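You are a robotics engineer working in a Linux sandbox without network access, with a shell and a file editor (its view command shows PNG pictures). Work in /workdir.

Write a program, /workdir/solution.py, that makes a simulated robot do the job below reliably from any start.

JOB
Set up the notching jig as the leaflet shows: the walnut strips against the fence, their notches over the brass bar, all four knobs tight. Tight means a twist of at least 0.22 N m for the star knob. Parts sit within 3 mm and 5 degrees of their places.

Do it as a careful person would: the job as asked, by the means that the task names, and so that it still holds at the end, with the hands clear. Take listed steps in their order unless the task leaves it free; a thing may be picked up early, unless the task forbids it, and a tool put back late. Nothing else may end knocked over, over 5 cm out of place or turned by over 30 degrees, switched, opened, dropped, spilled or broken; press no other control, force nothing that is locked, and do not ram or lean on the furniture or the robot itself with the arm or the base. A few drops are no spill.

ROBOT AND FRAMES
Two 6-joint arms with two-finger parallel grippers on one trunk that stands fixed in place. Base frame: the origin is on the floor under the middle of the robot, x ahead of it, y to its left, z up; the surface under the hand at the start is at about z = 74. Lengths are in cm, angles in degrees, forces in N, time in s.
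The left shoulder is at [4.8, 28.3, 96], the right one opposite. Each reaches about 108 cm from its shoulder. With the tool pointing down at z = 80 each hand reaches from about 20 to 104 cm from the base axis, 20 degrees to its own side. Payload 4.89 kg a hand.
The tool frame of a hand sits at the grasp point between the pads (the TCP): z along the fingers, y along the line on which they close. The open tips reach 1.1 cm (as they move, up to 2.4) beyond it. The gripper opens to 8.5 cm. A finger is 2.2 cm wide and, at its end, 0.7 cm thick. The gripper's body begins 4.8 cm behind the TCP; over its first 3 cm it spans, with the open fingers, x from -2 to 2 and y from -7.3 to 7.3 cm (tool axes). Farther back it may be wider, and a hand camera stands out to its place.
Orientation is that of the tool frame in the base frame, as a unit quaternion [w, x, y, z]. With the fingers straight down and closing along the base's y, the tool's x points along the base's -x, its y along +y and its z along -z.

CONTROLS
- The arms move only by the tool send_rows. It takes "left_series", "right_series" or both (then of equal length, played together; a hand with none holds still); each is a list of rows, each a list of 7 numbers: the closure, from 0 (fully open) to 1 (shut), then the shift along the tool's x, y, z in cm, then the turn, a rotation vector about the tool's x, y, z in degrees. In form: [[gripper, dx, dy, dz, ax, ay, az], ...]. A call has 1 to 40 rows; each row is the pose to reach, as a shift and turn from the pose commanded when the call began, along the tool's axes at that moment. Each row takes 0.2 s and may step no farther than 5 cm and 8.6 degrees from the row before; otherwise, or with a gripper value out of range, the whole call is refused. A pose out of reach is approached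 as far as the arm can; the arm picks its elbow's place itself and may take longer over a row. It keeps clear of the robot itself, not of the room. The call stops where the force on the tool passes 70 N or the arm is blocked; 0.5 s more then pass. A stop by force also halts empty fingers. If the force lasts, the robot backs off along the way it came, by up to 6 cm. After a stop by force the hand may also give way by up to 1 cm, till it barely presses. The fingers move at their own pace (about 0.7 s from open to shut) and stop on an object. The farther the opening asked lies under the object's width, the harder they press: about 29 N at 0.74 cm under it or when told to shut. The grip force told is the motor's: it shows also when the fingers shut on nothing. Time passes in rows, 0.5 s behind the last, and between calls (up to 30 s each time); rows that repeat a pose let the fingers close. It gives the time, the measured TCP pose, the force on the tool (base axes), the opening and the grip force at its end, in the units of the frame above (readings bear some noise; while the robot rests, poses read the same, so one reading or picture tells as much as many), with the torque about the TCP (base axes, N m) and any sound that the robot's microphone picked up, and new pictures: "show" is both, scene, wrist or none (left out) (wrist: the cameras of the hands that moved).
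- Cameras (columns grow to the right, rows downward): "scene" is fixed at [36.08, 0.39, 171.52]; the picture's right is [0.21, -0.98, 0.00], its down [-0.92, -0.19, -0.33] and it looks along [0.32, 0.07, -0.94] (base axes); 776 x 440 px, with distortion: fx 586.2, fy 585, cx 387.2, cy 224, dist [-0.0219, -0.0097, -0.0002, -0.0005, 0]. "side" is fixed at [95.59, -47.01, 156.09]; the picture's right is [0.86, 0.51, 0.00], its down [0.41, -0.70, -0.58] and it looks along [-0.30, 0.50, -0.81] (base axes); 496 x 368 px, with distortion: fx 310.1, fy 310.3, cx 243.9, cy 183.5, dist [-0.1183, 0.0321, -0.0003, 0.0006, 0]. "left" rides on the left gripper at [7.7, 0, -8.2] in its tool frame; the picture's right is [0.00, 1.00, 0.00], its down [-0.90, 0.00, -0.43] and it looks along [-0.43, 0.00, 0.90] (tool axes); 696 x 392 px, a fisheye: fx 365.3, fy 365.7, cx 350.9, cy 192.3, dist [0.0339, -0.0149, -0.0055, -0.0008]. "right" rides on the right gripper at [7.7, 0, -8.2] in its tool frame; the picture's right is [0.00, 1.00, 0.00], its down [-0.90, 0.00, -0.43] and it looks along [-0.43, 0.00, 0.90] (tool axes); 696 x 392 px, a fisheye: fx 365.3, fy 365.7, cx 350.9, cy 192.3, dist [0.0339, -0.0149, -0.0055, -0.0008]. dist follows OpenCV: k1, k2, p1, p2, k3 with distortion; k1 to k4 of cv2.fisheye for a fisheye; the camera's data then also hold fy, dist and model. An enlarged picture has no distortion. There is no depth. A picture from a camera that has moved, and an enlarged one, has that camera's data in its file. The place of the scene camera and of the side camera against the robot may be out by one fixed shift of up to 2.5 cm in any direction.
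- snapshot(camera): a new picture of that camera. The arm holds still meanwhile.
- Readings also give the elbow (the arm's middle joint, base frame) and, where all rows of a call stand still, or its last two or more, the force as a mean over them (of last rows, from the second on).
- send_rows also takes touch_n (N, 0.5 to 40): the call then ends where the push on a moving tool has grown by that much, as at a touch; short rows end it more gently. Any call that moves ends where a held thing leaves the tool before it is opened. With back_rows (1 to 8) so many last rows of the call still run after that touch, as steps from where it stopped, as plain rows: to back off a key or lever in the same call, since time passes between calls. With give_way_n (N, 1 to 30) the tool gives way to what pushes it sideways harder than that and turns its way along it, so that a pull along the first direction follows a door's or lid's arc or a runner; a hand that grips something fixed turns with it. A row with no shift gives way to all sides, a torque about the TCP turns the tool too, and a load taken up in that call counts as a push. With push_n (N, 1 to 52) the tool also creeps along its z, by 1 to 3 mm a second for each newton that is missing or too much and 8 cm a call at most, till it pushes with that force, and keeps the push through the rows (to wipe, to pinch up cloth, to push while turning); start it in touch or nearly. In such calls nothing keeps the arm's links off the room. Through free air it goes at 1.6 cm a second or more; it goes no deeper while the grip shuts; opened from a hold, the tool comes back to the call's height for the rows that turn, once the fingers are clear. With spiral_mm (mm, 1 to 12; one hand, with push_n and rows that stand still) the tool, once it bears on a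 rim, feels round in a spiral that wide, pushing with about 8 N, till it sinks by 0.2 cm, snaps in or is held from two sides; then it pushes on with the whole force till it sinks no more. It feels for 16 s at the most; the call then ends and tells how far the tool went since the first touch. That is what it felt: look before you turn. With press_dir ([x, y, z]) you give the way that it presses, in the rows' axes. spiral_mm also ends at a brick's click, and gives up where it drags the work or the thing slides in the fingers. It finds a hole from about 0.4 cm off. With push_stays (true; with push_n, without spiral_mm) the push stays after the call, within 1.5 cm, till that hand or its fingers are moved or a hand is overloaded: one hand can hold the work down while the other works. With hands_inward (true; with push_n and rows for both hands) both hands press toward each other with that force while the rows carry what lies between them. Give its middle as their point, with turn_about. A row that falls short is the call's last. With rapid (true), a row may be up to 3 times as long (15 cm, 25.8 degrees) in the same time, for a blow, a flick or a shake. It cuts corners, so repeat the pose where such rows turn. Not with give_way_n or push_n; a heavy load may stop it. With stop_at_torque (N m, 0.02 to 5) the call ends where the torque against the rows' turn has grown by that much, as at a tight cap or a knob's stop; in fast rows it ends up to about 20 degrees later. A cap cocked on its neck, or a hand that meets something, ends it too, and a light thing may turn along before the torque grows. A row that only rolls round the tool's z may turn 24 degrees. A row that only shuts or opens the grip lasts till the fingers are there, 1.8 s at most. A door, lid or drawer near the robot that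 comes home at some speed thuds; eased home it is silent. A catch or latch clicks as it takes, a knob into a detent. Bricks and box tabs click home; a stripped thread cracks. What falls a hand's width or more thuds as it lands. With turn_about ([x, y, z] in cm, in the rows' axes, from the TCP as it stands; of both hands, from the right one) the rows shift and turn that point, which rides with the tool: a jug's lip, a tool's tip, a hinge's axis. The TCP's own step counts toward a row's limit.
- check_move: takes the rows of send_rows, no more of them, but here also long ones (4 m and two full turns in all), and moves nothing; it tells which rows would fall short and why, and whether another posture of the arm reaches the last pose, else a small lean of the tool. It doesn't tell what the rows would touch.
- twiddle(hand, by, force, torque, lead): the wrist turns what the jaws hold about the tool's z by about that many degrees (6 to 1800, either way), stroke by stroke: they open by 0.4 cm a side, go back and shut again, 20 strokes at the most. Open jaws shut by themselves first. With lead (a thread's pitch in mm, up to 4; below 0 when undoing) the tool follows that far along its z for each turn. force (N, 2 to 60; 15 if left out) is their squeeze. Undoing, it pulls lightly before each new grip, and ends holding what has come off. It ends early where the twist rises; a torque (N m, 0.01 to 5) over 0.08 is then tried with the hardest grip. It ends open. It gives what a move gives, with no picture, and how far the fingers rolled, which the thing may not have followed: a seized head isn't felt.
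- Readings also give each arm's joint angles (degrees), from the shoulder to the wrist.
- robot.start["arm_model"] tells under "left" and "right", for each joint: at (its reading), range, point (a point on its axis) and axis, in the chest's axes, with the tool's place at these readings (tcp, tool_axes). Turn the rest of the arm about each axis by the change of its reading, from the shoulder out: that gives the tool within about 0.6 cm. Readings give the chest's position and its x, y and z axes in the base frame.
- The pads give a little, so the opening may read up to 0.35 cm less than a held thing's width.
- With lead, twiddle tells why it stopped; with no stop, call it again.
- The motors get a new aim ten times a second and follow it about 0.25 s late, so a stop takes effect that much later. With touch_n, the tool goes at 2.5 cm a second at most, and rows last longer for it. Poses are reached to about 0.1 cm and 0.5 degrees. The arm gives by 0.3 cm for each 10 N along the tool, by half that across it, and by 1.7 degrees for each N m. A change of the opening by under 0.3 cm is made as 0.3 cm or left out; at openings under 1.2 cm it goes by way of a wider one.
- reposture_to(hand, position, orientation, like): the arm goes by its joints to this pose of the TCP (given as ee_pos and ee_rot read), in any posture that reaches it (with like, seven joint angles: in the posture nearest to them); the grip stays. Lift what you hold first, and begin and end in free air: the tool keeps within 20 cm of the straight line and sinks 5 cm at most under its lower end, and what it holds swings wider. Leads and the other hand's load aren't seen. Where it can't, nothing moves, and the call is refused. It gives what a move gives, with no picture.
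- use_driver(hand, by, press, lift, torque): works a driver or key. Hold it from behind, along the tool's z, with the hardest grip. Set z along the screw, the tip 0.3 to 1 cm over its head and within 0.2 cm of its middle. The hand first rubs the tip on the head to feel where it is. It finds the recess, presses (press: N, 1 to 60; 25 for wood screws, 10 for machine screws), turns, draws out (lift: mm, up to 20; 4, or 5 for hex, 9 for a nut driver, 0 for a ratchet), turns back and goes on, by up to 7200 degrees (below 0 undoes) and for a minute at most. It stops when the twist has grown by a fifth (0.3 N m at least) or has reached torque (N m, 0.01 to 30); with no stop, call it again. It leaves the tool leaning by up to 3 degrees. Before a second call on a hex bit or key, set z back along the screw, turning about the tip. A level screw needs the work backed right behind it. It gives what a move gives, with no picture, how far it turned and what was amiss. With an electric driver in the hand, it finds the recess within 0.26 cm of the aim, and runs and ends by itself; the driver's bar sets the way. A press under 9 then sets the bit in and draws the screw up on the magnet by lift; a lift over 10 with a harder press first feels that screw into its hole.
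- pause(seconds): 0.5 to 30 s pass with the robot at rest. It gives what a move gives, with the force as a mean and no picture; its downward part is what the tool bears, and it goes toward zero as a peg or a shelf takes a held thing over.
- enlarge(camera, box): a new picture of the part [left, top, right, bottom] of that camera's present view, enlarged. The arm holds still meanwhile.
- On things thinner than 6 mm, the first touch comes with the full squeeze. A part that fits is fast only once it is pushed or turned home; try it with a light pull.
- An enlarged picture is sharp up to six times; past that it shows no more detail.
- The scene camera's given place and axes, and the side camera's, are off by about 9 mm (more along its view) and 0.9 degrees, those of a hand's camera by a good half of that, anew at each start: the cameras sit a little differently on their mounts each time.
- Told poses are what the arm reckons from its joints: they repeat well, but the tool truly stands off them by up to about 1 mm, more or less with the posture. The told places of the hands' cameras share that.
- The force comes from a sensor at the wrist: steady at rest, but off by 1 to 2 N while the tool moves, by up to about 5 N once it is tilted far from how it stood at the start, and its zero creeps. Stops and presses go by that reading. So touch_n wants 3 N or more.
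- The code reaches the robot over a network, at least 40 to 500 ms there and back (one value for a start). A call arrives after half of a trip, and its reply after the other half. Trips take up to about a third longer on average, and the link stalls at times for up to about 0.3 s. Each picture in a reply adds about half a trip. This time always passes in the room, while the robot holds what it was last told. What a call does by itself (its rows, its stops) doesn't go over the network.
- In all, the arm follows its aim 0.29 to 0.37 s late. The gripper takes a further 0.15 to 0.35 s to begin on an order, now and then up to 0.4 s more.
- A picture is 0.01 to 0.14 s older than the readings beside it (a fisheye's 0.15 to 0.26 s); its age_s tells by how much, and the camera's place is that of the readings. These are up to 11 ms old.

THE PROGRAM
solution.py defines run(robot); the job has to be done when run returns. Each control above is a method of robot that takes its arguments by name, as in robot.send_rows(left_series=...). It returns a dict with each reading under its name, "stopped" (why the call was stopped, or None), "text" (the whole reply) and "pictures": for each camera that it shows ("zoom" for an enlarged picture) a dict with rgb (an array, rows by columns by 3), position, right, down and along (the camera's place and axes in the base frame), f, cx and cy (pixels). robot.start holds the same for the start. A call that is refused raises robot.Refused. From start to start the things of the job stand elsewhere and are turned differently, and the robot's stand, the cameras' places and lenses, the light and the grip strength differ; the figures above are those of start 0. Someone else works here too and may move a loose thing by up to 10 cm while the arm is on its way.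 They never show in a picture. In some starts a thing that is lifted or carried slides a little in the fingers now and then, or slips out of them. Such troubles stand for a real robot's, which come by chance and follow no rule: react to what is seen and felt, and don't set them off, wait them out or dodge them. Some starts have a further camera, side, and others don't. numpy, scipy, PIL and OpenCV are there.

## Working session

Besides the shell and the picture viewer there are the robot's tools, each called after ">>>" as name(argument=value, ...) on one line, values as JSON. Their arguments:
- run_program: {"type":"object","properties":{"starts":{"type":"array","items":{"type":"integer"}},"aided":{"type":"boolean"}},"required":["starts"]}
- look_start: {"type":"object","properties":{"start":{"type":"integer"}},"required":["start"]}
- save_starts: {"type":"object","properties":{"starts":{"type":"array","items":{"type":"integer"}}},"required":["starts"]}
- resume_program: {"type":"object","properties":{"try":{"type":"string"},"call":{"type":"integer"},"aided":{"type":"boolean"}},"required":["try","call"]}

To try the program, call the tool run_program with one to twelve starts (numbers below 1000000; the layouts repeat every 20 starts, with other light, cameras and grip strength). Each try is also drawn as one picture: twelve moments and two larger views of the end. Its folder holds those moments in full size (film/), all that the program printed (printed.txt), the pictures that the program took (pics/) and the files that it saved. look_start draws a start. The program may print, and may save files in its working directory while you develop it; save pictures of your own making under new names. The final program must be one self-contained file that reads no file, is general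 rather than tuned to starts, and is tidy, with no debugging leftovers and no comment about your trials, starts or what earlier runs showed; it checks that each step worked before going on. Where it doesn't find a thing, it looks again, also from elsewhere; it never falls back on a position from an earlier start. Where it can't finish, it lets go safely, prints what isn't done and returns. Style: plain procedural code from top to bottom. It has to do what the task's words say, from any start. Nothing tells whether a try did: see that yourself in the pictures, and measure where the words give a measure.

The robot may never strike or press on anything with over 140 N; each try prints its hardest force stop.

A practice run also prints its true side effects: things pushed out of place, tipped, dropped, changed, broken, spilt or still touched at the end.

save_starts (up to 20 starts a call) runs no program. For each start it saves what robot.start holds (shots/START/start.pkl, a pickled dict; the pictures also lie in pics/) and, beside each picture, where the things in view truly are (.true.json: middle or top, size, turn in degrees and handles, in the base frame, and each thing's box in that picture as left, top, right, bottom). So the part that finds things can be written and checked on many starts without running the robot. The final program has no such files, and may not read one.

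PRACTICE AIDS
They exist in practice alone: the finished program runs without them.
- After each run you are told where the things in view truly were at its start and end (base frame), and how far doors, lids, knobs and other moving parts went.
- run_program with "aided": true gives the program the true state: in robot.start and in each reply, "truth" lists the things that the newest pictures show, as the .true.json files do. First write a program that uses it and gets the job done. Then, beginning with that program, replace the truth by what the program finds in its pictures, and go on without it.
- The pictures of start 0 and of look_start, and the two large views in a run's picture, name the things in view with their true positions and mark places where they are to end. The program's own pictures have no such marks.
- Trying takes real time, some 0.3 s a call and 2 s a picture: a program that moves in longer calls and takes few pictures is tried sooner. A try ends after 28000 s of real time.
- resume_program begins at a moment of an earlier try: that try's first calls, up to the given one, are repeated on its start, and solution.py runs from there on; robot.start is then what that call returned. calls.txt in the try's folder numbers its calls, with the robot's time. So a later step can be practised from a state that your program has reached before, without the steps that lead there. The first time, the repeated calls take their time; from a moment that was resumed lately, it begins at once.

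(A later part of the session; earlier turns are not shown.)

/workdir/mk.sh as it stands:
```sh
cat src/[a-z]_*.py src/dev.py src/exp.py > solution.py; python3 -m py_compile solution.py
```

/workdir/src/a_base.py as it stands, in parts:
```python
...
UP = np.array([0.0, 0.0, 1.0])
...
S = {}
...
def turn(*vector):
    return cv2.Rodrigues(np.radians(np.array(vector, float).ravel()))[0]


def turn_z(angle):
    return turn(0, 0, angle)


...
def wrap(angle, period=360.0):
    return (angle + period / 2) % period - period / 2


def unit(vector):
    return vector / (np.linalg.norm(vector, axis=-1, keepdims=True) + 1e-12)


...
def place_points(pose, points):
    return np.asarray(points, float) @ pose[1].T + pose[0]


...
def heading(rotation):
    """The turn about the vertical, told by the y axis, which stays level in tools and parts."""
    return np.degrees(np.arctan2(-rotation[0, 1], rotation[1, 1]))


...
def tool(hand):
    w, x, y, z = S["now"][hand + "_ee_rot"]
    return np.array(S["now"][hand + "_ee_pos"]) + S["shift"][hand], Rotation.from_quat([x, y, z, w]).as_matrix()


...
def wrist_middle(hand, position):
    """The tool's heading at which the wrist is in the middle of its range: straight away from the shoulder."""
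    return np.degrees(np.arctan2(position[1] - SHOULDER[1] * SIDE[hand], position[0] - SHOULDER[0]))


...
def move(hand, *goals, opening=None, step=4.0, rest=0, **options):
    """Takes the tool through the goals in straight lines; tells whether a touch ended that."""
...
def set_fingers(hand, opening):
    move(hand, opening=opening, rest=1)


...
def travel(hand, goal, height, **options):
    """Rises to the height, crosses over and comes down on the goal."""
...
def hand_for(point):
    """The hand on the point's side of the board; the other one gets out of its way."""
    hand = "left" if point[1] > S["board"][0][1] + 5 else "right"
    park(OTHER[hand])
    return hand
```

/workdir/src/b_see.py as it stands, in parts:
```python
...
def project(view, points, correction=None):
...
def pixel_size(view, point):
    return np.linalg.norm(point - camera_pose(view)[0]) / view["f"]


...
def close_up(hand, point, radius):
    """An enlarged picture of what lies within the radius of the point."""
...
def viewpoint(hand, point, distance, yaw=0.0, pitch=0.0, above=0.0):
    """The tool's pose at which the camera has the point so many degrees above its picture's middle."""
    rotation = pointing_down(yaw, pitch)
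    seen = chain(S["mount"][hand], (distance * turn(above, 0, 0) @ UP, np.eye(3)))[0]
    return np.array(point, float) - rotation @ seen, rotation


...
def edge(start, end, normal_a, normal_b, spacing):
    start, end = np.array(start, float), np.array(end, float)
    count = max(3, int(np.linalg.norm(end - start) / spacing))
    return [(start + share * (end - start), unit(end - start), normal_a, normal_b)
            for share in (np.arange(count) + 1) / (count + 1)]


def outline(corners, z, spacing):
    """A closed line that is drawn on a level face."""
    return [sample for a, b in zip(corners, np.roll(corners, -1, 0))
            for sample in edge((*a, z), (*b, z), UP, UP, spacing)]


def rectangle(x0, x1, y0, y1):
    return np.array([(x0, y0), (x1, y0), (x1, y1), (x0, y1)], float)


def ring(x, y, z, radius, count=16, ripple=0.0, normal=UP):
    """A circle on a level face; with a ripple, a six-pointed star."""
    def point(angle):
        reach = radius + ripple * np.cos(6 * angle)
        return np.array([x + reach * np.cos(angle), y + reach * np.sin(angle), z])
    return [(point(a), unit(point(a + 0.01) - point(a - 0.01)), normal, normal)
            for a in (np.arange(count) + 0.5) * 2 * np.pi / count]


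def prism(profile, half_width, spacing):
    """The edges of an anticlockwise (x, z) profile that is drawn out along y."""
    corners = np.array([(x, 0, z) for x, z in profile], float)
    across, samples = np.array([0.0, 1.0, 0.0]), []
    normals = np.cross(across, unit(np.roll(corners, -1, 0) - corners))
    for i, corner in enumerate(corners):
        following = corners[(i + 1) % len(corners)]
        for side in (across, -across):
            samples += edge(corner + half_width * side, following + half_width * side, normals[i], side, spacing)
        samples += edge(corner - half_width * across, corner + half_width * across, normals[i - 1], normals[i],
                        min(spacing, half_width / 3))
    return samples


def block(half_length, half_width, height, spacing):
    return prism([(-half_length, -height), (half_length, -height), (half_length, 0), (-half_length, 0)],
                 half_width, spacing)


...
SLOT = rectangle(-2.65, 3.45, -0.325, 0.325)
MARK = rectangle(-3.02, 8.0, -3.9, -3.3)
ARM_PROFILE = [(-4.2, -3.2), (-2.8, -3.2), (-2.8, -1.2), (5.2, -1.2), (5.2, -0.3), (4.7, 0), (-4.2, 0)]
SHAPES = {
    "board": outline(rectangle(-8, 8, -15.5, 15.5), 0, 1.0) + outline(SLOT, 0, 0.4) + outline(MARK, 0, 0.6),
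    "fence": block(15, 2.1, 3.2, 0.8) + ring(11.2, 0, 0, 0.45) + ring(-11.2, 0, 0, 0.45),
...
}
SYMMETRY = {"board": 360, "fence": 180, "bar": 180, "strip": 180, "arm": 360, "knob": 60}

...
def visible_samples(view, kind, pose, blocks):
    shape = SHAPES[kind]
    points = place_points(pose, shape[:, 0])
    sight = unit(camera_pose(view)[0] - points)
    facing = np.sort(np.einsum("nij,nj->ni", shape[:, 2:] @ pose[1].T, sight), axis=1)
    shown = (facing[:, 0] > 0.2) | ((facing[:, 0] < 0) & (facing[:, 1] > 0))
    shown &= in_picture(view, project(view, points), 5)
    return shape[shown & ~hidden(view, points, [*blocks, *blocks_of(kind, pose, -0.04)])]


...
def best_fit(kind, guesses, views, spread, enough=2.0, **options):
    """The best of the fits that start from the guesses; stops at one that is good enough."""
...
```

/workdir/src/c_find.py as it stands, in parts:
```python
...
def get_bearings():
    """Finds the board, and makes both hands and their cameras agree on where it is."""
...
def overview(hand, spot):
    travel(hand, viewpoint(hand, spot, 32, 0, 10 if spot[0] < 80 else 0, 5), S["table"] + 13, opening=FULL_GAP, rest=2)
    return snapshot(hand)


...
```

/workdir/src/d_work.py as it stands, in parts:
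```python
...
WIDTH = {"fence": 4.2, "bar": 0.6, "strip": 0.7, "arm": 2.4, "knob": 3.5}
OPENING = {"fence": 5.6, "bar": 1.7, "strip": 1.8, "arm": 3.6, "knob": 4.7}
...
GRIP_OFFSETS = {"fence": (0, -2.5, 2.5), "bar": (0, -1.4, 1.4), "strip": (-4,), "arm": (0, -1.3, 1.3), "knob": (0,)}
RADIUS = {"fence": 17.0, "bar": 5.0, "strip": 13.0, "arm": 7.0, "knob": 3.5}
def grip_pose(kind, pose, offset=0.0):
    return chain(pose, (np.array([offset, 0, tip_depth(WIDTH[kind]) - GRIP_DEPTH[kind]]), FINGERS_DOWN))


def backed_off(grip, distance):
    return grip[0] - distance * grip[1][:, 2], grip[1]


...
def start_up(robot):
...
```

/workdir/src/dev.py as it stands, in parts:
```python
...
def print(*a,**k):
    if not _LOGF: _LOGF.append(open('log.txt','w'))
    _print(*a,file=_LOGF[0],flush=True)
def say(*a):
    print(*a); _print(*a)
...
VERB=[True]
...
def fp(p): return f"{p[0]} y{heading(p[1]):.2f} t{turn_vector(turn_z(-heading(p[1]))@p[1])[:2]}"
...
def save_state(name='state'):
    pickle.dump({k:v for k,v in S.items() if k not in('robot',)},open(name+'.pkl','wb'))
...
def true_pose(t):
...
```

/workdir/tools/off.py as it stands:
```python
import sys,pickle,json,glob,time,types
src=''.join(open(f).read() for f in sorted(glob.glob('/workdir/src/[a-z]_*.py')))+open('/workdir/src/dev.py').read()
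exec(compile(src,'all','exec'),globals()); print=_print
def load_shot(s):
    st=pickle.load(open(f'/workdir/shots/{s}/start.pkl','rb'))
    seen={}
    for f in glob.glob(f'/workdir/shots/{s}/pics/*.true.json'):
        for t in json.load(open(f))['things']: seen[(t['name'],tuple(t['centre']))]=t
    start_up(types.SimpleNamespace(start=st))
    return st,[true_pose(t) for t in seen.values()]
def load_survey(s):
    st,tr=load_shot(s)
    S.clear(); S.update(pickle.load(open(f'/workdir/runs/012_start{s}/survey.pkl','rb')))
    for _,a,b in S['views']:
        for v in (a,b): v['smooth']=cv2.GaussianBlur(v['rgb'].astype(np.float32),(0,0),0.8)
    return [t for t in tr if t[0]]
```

View /tmp/m.jpg

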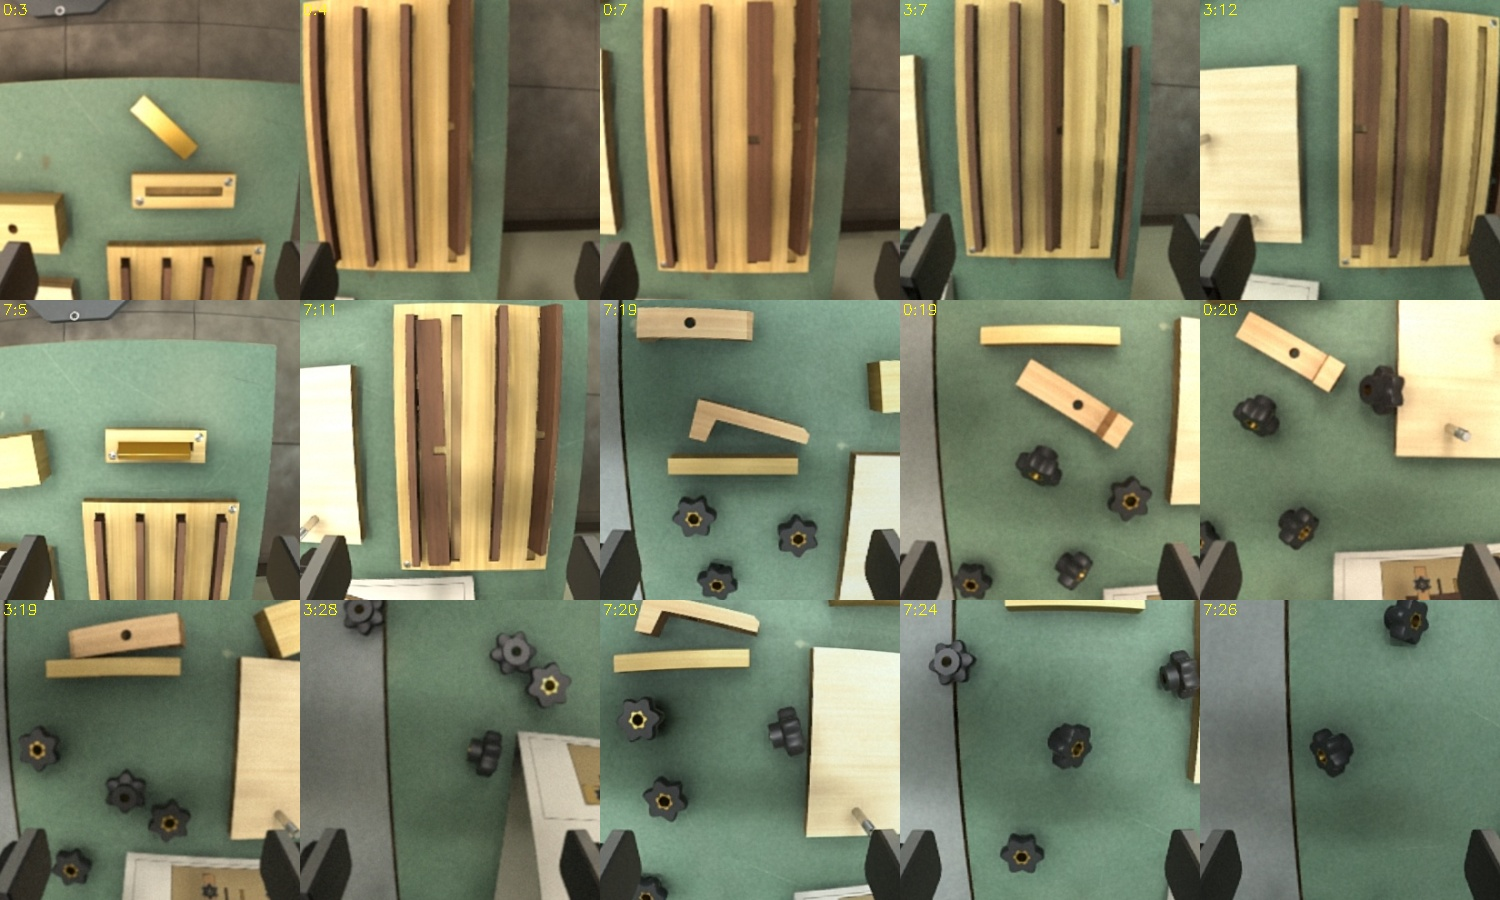

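```bash
cd /workdir && cat > src/exp.py <<'E'
def run(robot):
    start_up(robot); VERB[0]=False
    cases=[]
    try:
        seed=int(abs(robot.start['left_ee_pos'][0]*1000+robot.start['right_ee_pos'][1]*100))+1
        rng=np.random.default_rng(seed)
        get_bearings()
        T=[t for t in robot.start['truth'] if true_pose(t)[0]]
        out=[]
        def record(hand,kind,near):
            v=overview(hand,near)
            c=[u for u in S['truth'] if true_pose(u)[0]==kind]
            if not c: return None
            u=min(c,key=lambda u:np.linalg.norm(np.array(u['centre'])-near))
            p=np.array(u['centre'],float)+rng.uniform(-.3,.3,3); vs=[v]
            for yaw in (-50,50):
                move(hand,viewpoint(hand,p,16+0.7*RADIUS[kind],yaw,0,5),rest=2)
                vs.append(close_up(hand,p,RADIUS[kind]+1))
            for w in vs: w.pop('smooth')
            cases.append((kind,hand,near,u,vs))
            return u
        for t in T:
            kind=true_pose(t)[0]
            if kind=='board': continue
            hand=hand_for(np.array(t['centre']))
            t=record(hand,kind,np.array(t['centre'],float))
            for rep in range(2):
                if not t: break
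                pose=true_pose(t)[1]
                hand=hand_for(pose[0])
                mid=wrist_middle(hand,pose[0])
                names=[(pose[0],pose[1]@turn_z(a)) for a in range(0,360,SYMMETRY[kind])]
                named=min(names,key=lambda p:abs(wrap(heading(p[1])-mid)))
                if abs(wrap(heading(named[1])-mid))>171: break
                grip=grip_pose(kind,named,GRIP_OFFSETS[kind][0])
                try:
                    travel(hand,backed_off(grip,4),87,opening=OPENING[kind]); move(hand,grip,step=1,touch_n=5); set_fingers(hand,0)
                    move(hand,backed_off(tool(hand),rng.uniform(4,7)),step=1.5)
                    if rep or kind!='strip': move(hand,(tool(hand)[0],tool(hand)[1]@turn(rng.uniform(-30,30),0,0)))
                    set_fingers(hand,WIDTH[kind]+0.3)
                except Failed as e: pass
                t=record(hand,kind,pose[0])
                if not t: out.append(kind+' lost'); break
                out.append(f"{kind[0]}{t['tilt']}")
                if t['tilt']>(22 if kind=='arm' else 3): break
        say(' '.join(out))
    except KeyboardInterrupt: say('ABORT')
    except Failed as e: say('FAILED',e,out)
    except Exception: say(traceback.format_exc())
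    S['cases']=cases; save_state('cases')
E
sh mk.sh
```

```text
(no output)
```

>>> run_program(starts=[21,24,26,27,29], aided=true)

```text
start 21: the program ran to its end; ended at 455 s after 222 calls; force stops 1, the hardest at 70 N; side effects: none; picture: runs/019_start21/film.png
truly, at the start (base frame, cm): notching board middle [65.5, 7.8, 77.3], turned -90.0 degrees; pine fence middle [50.5, 8.8, 75.6], turned -93.0 degrees; brass index bar middle [43.5, 23.1, 74.8], turned 155.0 degrees; walnut strip middle [64.5, 39.2, 75.7], turned 0.0 degrees; walnut strip middle [64.5, 35.6, 75.7], turned 0.0 degrees; walnut strip middle [64.5, 32.0, 75.7], turned 0.0 degrees; walnut strip middle [64.5, 28.4, 75.7], turned 0.0 degrees; hold-down arm middle [48.7, -11.5, 74.8], turned -76.0 degrees; hold-down arm middle [50.6, -20.9, 74.8], turned -95.0 degrees; star knob middle [64.0, -14.6, 75.2], turned -99.0 degrees; star knob middle [71.6, -25.5, 75.2], turned -60.0 degrees; star knob middle [76.0, -13.7, 75.2], turned -15.0 degrees; star knob middle [89.7, -17.1, 75.2], turned 173.0 degrees; leaflet middle [88.2, 19.0, 87.3], turned -88.0 degrees; corner peg middle [56.7, -48.0, 76.2], turned -90.0 degrees; corner peg middle [61.2, -48.0, 76.2], turned -90.0 degrees
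truly, at the end (base frame, cm): 
f0 f0 b90 s1 s0 s1 s90 s1 s0 s0 s0 arm lost

start 24: the program ran to its end; ended at 231 s after 128 calls; force stops 0; side effects: notch strip0 on the floor; picture: runs/019_start24/film.png
truly, at the start (base frame, cm): notching board middle [65.5, -2.2, 77.3], turned -90.0 degrees; pine fence middle [49.1, 1.2, 75.6], turned -84.0 degrees; brass index bar middle [41.7, 27.0, 74.8], turned -65.0 degrees; walnut strip middle [64.5, 29.2, 75.7], turned 0.0 degrees; walnut strip middle [64.5, 25.6, 75.7], turned 0.0 degrees; walnut strip middle [64.5, 22.0, 75.7], turned 0.0 degrees; walnut strip middle [64.5, 18.4, 75.7], turned 0.0 degrees; hold-down arm middle [47.3, -30.6, 74.8], turned 38.0 degrees; hold-down arm middle [50.5, -20.4, 74.8], turned 72.0 degrees; star knob middle [64.7, -28.5, 75.2], turned -15.0 degrees; star knob middle [71.2, -35.6, 75.2], turned -27.0 degrees; star knob middle [75.8, -26.2, 75.2], turned -73.0 degrees; star knob middle [88.7, -31.3, 75.2], turned -87.0 degrees
truly, at the end (base frame, cm): 
f0 f0 b90 s0 strip lost

start 26: the program ran to its end; ended at 622 s after 328 calls; force stops 0; side effects: none; picture: runs/019_start26/film.png
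truly, at the start (base frame, cm): notching board middle [70.5, -7.2, 77.3], turned -90.0 degrees; pine fence middle [55.7, -14.7, 75.6], turned 91.0 degrees; brass index bar middle [48.2, 18.3, 74.8], turned -63.0 degrees; walnut strip middle [69.5, 24.2, 75.7], turned 0.0 degrees; walnut strip middle [69.5, 20.6, 75.7], turned 0.0 degrees; walnut strip middle [69.5, 17.0, 75.7], turned 0.0 degrees; walnut strip middle [69.5, 13.4, 75.7], turned 0.0 degrees; hold-down arm middle [48.9, -12.9, 74.8], turned -160.0 degrees; hold-down arm middle [73.4, -28.8, 74.8], turned -9.0 degrees; star knob middle [66.4, -31.3, 75.2], turned 64.0 degrees; star knob middle [69.8, -39.4, 75.2], turned -83.0 degrees; star knob middle [82.0, -31.2, 75.2], turned 89.0 degrees; star knob middle [90.3, -40.5, 75.2], turned -177.0 degrees; corner peg middle [70.7, -63.0, 76.2], turned -90.0 degrees; corner peg middle [66.2, -63.0, 76.2], turned -90.0 degrees; corner peg middle [75.2, -63.0, 76.2], turned -90.0 degrees
truly, at the end (base frame, cm): notching board middle [70.5, -7.2, 77.3], turned -90.0 degrees; pine fence middle [55.2, -6.9, 75.6], turned 86.0 degrees; brass index bar middle [45.4, 21.3, 74.3], turned -176.0 degrees; walnut strip middle [69.2, 21.9, 75.5], turned 0.0 degrees; walnut strip middle [68.9, 20.6, 76.0], turned 0.0 degrees; walnut strip middle [69.3, 14.9, 75.5], turned 0.0 degrees; walnut strip middle [69.1, 15.6, 76.9], turned 1.0 degrees; hold-down arm middle [50.0, -12.3, 75.2], turned -13.0 degrees; hold-down arm middle [69.3, -25.4, 75.2], turned 90.0 degrees; star knob middle [81.9, -37.8, 75.2], turned -22.0 degrees; star knob middle [67.1, -32.8, 75.7], turned 145.0 degrees; star knob middle [81.2, -34.6, 75.9], turned -92.0 degrees; star knob middle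 [100.0, -34.0, 75.5], turned 110.0 degrees; corner peg middle [75.2, -63.0, 76.2], turned -90.0 degrees; corner peg middle [70.7, -63.0, 76.2], turned -90.0 degrees; corner peg middle [66.2, -63.0, 76.2], turned -90.0 degrees
f0 f0 b90 s0 s90 s1 s1 s0 s90 s0 s90 a90 a0 a90 k0 k180 k90 k152 k180

start 27: the program ran to its end; ended at 425 s after 225 calls; force stops 0; side effects: notch arm0 on the floor; picture: runs/019_start27/film.png
truly, at the start (base frame, cm): notching board middle [65.5, -2.2, 77.3], turned -90.0 degrees; pine fence middle [48.2, -1.6, 75.6], turned -81.0 degrees; brass index bar middle [47.5, 23.3, 75.5], turned 0.0 degrees; walnut strip middle [64.5, 29.2, 75.7], turned 0.0 degrees; walnut strip middle [64.5, 25.6, 75.7], turned 0.0 degrees; walnut strip middle [64.5, 22.0, 75.7], turned 0.0 degrees; walnut strip middle [64.5, 18.4, 75.7], turned 0.0 degrees; hold-down arm middle [46.0, -35.3, 74.8], turned -2.0 degrees; hold-down arm middle [52.8, -24.2, 74.8], turned -114.0 degrees; star knob middle [65.1, -22.4, 75.2], turned 156.0 degrees; star knob middle [63.2, -31.6, 75.2], turned -115.0 degrees; star knob middle [70.0, -29.9, 75.2], turned -135.0 degrees; star knob middle [80.1, -32.7, 75.2], turned 119.0 degrees; leaflet middle [88.6, 3.4, 87.3], turned -86.0 degrees
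truly, at the end (base frame, cm): 
f0 f0 b90 s1 s1 s1 s0 s1 s1 s28 a14 arm lost

start 29: the program ran to its end; ended at 510 s after 266 calls; force stops 0; side effects: none; picture: runs/019_start29/film.png
truly, at the start (base frame, cm): notching board middle [65.5, -2.2, 77.3], turned -90.0 degrees; pine fence middle [47.6, -2.2, 75.6], turned 91.0 degrees; brass index bar middle [43.3, 21.6, 74.8], turned 58.0 degrees; walnut strip middle [64.5, 31.5, 75.0], turned -1.0 degrees; walnut strip middle [64.5, 25.6, 75.7], turned 0.0 degrees; walnut strip middle [64.5, 22.0, 75.7], turned 0.0 degrees; walnut strip middle [64.5, 18.4, 75.7], turned 0.0 degrees; hold-down arm middle [72.6, -33.0, 74.8], turned 11.0 degrees; hold-down arm middle [58.5, -22.2, 75.6], turned 85.0 degrees; star knob middle [67.7, -23.5, 75.2], turned 20.0 degrees; star knob middle [66.2, -33.4, 75.2], turned -88.0 degrees; star knob middle [73.5, -24.7, 75.2], turned -90.0 degrees; star knob middle [81.1, -29.0, 75.2], turned 126.0 degrees; leaflet middle [87.5, -2.5, 87.3], turned -90.0 degrees; corner peg middle [56.7, -58.0, 76.2], turned -90.0 degrees; corner peg middle [61.2, -58.0, 76.2], turned -90.0 degrees
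truly, at the end (base frame, cm): 
f0 f0 b90 s0 s0 s90 s1 s90 s90 a180 a20 k180 k90 knob lost
```

View /workdir/runs/019_start21/film.png

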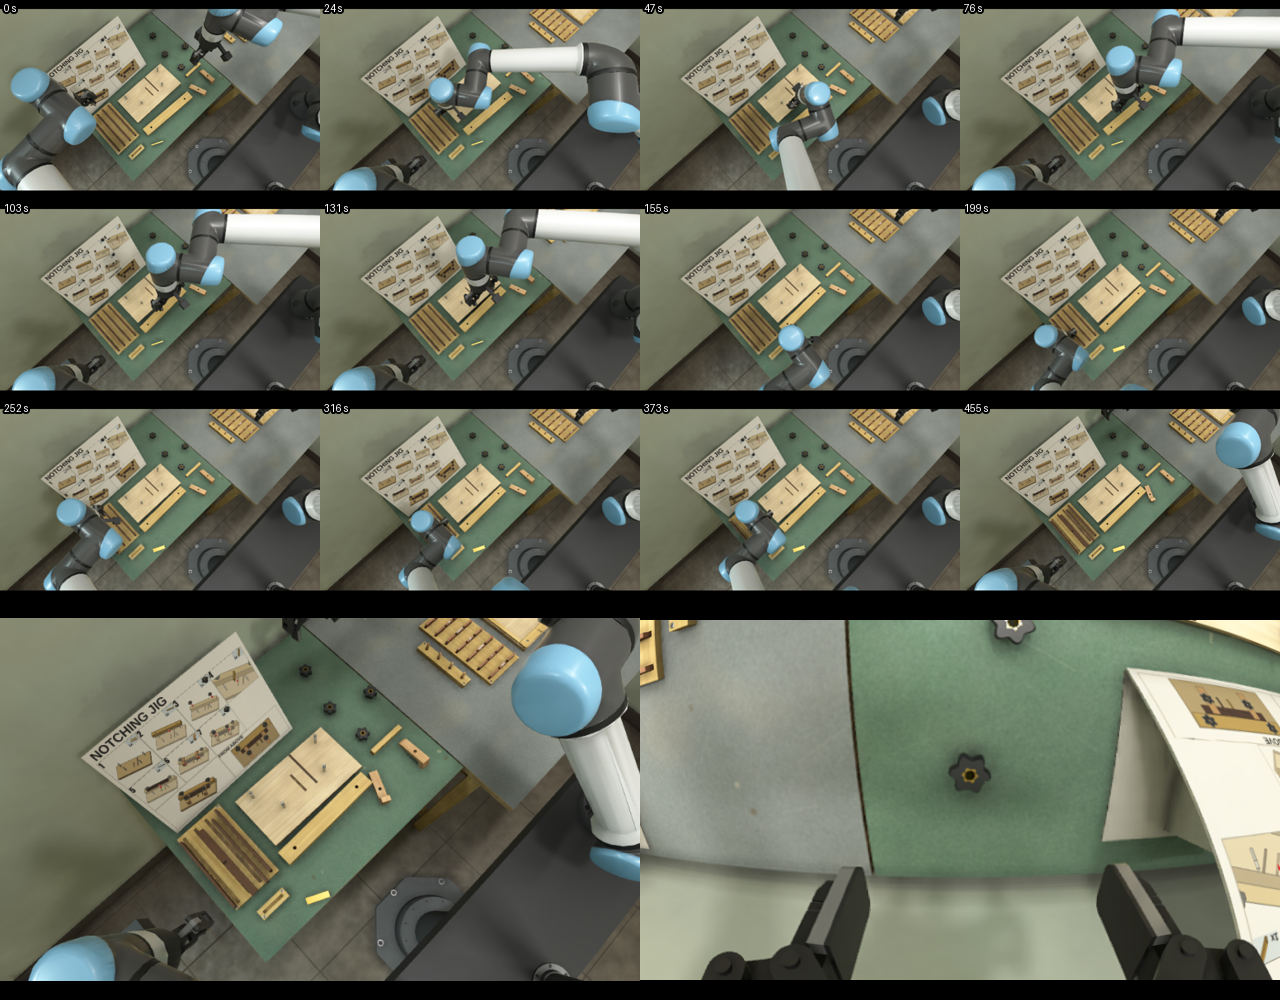

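```bash
cd /workdir; cat runs/019_start21/printed.txt | tail -5 | cut -c1-300; tail -12 runs/019_start21/calls.txt; ls runs/019_start21/pics | tail; python3 - <<'E'
import pickle
for s in (21,24,26,27,29):
    S=pickle.load(open(f'/workdir/runs/019_start{s}/cases.pkl','rb'))
    print(s,len(S['cases']),{k:v for k,v in S['now'].items() if 'ee_pos' in k or 'angles' in k}, len(S['truth']))
E
```

```text
f0 f0 b90 s1 s0 s1 s90 s1 s0 s0 s0 arm lost
211 440.3 s send_rows
212 440.6 s snapshot
213 442.9 s send_rows
214 443.3 s snapshot
215 445.7 s send_rows
216 446.1 s snapshot
217 448.6 s send_rows
218 448.9 s snapshot
219 451.4 s send_rows
220 451.7 s snapshot
221 454.0 s send_rows
222 454.3 s snapshot
254_right.json
254_right.png
256_right.json
256_right.png
258_right.json
258_right.png
260_right.json
260_right.png
262_right.json
262_right.png
21 18 {'left_ee_pos': [49.95, 46.05, 103.84], 'left_joint angles': [-23.0, -8.0, 0.0, 112.9, 105.1, 89.9, -22.8], 'right_ee_pos': [86.22, -17.15, 97.02], 'right_joint angles': [8.0, 52.7, 0.0, 38.1, 90.5, 89.9, 7.9]} 0
24 7 {'left_ee_pos': [50.03, 46.06, 103.92], 'left_joint angles': [-23.0, -7.9, 0.0, 112.6, 104.8, 89.8, -23.2], 'right_ee_pos': [85.1, -31.34, 97.0], 'right_joint angles': [-1.9, 44.5, 0.0, 53.1, 97.7, 90.2, -2.0]} 0
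26 31 {'left_ee_pos': [50.01, 46.01, 103.91], 'left_joint angles': [-22.9, -7.9, 0.0, 112.7, 104.8, 89.8, -22.9], 'right_ee_pos': [82.65, -36.99, 84.08], 'right_joint angles': [-6.2, 45.8, 0.0, 70.4, 116.2, 90.2, -56.2]} 16
27 18 {'left_ee_pos': [49.98, 46.02, 103.76], 'left_joint angles': [-23.1, -7.9, 0.0, 112.9, 105.0, 89.7, -23.1], 'right_ee_pos': [76.54, -32.83, 97.14], 'right_joint angles': [-3.4, 31.5, 0.0, 74.6, 106.2, 90.1, -3.1]} 0
29 24 {'left_ee_pos': [49.98, 46.01, 103.93], 'left_joint angles': [-22.9, -7.9, 0.0, 112.6, 104.6, 89.9, -22.8], 'right_ee_pos': [77.66, -28.94, 97.1], 'right_joint angles': [-0.3, 34.0, 0.0, 70.6, 104.3, 89.9, -0.3]} 0
```

```bash
cd /workdir && cat >> tools/off.py <<'E'
def load_cases(s,run='019'):
    st,tr=load_shot(s%10 if s%20<10 else 0)
    S.clear(); S.update(pickle.load(open(f'/workdir/runs/{run}_start{s}/cases.pkl','rb')))
    for c in S['cases']:
        for v in c[4]: v['smooth']=cv2.GaussianBlur(v['rgb'].astype(np.float32),(0,0),0.8)
    return S['cases']
E
cat > /tmp/c1.py <<'E'
exec(open('/workdir/tools/off.py').read())
ims=[]
for s in (21,24,26,27,29):
    cs=load_cases(s)
    print(s,' '.join(f"{i}:{c[0][0]}{c[3]['tilt']}" for i,c in enumerate(cs)))
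    for i,(k,h,near,u,vs) in enumerate(cs):
        if (k=='knob' and u['tilt']>5 and (s,i) in [(s,j) for j in range(99)]) :
            for v in vs[1:]:
                q=project(v,np.array(u['centre'])); r=2.6/pixel_size(v,np.array(u['centre']))
                M=np.array([[125/r,0,125-q[0]*125/r],[0,125/r,125-q[1]*125/r]])
                im=cv2.warpAffine(v['rgb'],M,(250,250),flags=cv2.INTER_AREA); im=(255*(im/255.)**0.6).astype(np.uint8)
                cv2.putText(im,f"{s}:{i} t{u['tilt']}",(2,14),0,0.5,(255,255,0)); ims.append(im)
cv2.imwrite('/tmp/m.jpg',np.vstack([np.hstack(ims[i:i+6]) for i in (0,6)])[...,::-1])
E
python3 /tmp/c1.py
```

```text
21 0:f0 1:f0 2:f0 3:b0 4:b90 5:s0 6:s1 7:s0 8:s0 9:s1 10:s90 11:s0 12:s1 13:s0 14:s0 15:s0 16:s0 17:a14
24 0:f0 1:f0 2:f0 3:b0 4:b90 5:s0 6:s0
26 0:f0 1:f0 2:f0 3:b0 4:b90 5:s0 6:s0 7:s90 8:s0 9:s1 10:s1 11:s0 12:s0 13:s90 14:s0 15:s0 16:s90 17:a14 18:a90 19:a14 20:a0 21:a90 22:k0 23:k0 24:k180 25:k180 26:k90 27:k0 28:k152 29:k0 30:k180
27 0:f0 1:f0 2:f0 3:b0 4:b90 5:s0 6:s1 7:s1 8:s0 9:s1 10:s0 11:s0 12:s1 13:s1 14:s0 15:s28 16:a14 17:a14
29 0:f0 1:f0 2:f0 3:b0 4:b90 5:s0 6:s0 7:s0 8:s0 9:s90 10:s0 11:s1 12:s90 13:s28 14:s90 15:a14 16:a180 17:a0 18:a20 19:k0 20:k180 21:k0 22:k90 23:k0
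```

View /tmp/m.jpg

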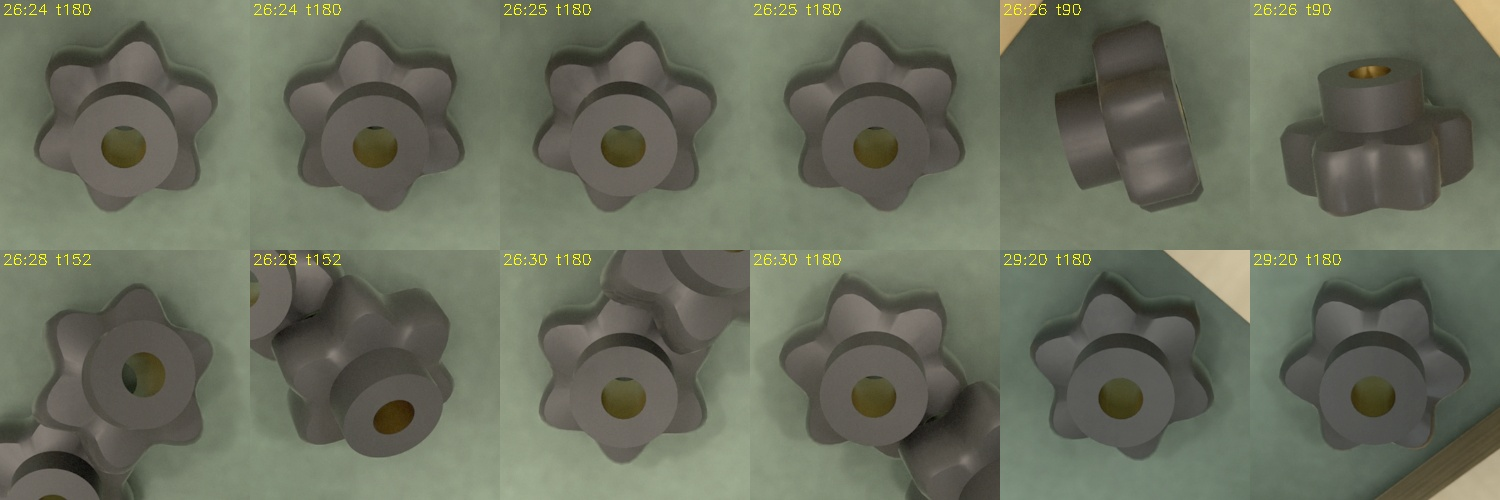

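```bash
cd /workdir && cp -r src src_v17 && python3 - <<'E'
s=open('src/b_see.py').read()
a=s.index("def ring("); b=s.index("def prism(")
s=s[:a]+'''def round_points(x, y, z, radius, count, ripple):
    """Points and tangents of a level circle; with a ripple, of a six-pointed star."""
    angles = (np.arange(count) + 0.5) * 2 * np.pi / count
    reach = radius + ripple * np.cos(6 * angles)
    points = np.stack([x + reach * np.cos(angles), y + reach * np.sin(angles), np.full(count, z)], 1)
    return points, unit(np.roll(points, -1, 0) - np.roll(points, 1, 0))


def ring(x, y, z, radius, count=16, ripple=0.0, normal=UP):
    """A round line that is drawn on a level face."""
    return [(point, way, normal, normal) for point, way in zip(*round_points(x, y, z, radius, count, ripple))]


def drum(top, bottom, radius, count, ripple=0.0):
    """The edges of a round body that show only where they make its outline."""
    samples = []
    points, ways = round_points(0, 0, 0, radius, count, ripple)
    for point, way, next_way in zip(points, ways, np.roll(ways, -1, 0)):
        outward = np.cross(way, UP)
        samples += [(point + top * UP, way, outward, UP), (point + bottom * UP, way, outward, -UP)]
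        samples += edge(point + bottom * UP, point + top * UP, outward, np.cross(next_way, UP), 0.3)
    return samples


'''+s[b:]
a=s.index("SHAPES = {\n"); b=s.index("SYMMETRY = {")
s=s[:a]+'''NOTCH = [(-0.33, -2), (-0.33, -1.1), (0.33, -1.1), (0.33, -2)]
STRIP_PROFILE = [(-10.8, -2), *NOTCH, (10.8, -2), (10.8, 0), (-10.8, 0)]
SHAPES = {
    "board": outline(rectangle(-8, 8, -15.5, 15.5), 0, 1.0) + outline(SLOT, 0, 0.4) + outline(MARK, 0, 0.6),
    "fence": block(15, 2.1, 3.2, 0.8) + [sample for x in (-11.2, 11.2) for sample in ring(x, 0, 0, 0.45)],
    "bar": block(3, 0.3, 1.7, 0.25),
    "strip": prism(STRIP_PROFILE, 0.35, 0.5),
    "arm": prism(ARM_PROFILE, 1.2, 0.4) + ring(0, 0, 0, 0.45) + ring(0, 0, -1.2, 0.45, normal=-UP),
    "knob": (ring(0, 0, 0, 0.5, 24) + ring(0, 0, 0, 0.655, 48, 0.1) + ring(0, 0, -2.4, 0.44, 24, normal=-UP)
             + drum(-0.12, -1.38, 1.73, 72, 0.25) + drum(-1.5, -2.4, 1.0, 36)),
}
SHAPES = {kind: np.array(samples, float) for kind, samples in SHAPES.items()}
BOXES = {
    "board": [((-8, -15.5, -2), (8, 15.5, 0))],
    "fence": [((-15, -2.1, -3.2), (15, 2.1, 0))],
    "bar": [((-3, -0.3, -1.7), (3, 0.3, 0))],
    "strip": [((-10.8, -0.35, -2), (10.8, 0.35, 0))],
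    "arm": [((-4.2, -1.2, -1.2), (4.7, 1.2, 0)), ((-4.2, -1.2, -3.2), (-2.8, 1.2, -1.2))],
    "knob": [((-1.1, -1.4, -1.5), (1.1, 1.4, 0)), ((-1.5, -0.55, -1.5), (1.5, 0.55, 0)),
             ((-0.7, -0.7, -2.4), (0.7, 0.7, -1.5))],
}
'''+s[s.index("SYMMETRY = {"):]
s=s.replace('''    shown = (facing[:, 0] > 0.2) | ((facing[:, 0] < 0) & (facing[:, 1] > 0))
''','''    sharp = (shape[:, 2] == shape[:, 3]).all(1) | (kind != "knob")
    shown = (sharp & (facing[:, 0] > 0.2)) | ((facing[:, 0] < 0) & (facing[:, 1] > 0))
''')
open('src/b_see.py','w').write(s)
E
cat > /tmp/c2.py <<'E'
exec(open('/workdir/tools/off.py').read())
ims=[]
def crop(v,kind,pose,r,tag):
    im=(255*(v['rgb']/255.)**0.7).astype(np.uint8); c=place_points(pose,(0,0,-1)); q=project(v,c); k=187/(r/pixel_size(v,c))
    M=np.array([[k,0,187-q[0]*k],[0,k,187-q[1]*k]]); im=cv2.warpAffine(im,M,(375,375),flags=cv2.INTER_CUBIC)
    s=visible_samples(v,kind,pose,())
    for p in project(v,place_points(pose,s[:,0])): cv2.circle(im,tuple(int(t) for t in (M@[*p,1])*8),9,(255,0,0),-1,cv2.LINE_AA,3)
    cv2.putText(im,tag,(2,14),0,0.5,(255,255,0)); ims.append(im)
for s,i,roll in ((26,22,0),(26,24,180),(26,26,90),(26,7,90)):
    k,h,near,u,vs=load_cases(s)[i]
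    t=time.time()
    G=[]
    for yaw in range(0,360,15) if k=='knob' else (0,180):
        R=turn_z(yaw)@turn(roll,0,0); G.append((np.array(u['centre'])+R@(0,0,1.2 if k=='knob' else 1),R))
    pose,q=best_fit(k,G,vs[1:],(0.5,0.5,0.3,5,5,8))
    print(k,fp(pose),q,u['centre'],place_points(pose,(0,0,-1.2 if k=='knob' else -1)),(time.time()-t)/len(G))
    for v in vs[1:]: crop(v,k,pose,2.6,f'{s}:{i} q{q:.2f}')
cv2.imwrite('/tmp/m.jpg',np.vstack([np.hstack(ims[i:i+4]) for i in (0,4)])[...,::-1])
E
python3 /tmp/c2.py
```

```text
knob [ 66.43 -31.33  76.48] y153.72 t[ 0.92 -0.9 ] 0.9378698224852071 [66.4, -31.3, 75.2] [ 66.41 -31.33  75.28] 0.028150608142217
knob [ 69.05 -33.26  73.91] y-61.35 t[ -0.02 179.26] 0.7258566978193146 [69.1, -33.2, 75.2] [ 69.09 -33.22  75.11] 0.025061170260111492
knob [ 67.78 -31.8   75.87] y-94.41 t[ 52.01 -91.18] 0.7395348837209302 [67.1, -32.8, 75.7] [ 67.11 -32.79  75.88] 0.022275110085805256
strip [69.25 20.96 75.68] y0.37 t[81.99 -0.52] 0.8278388278388278 [69.2, 21.9, 75.5] [69.25 21.96 75.54] 0.01753544807434082
```

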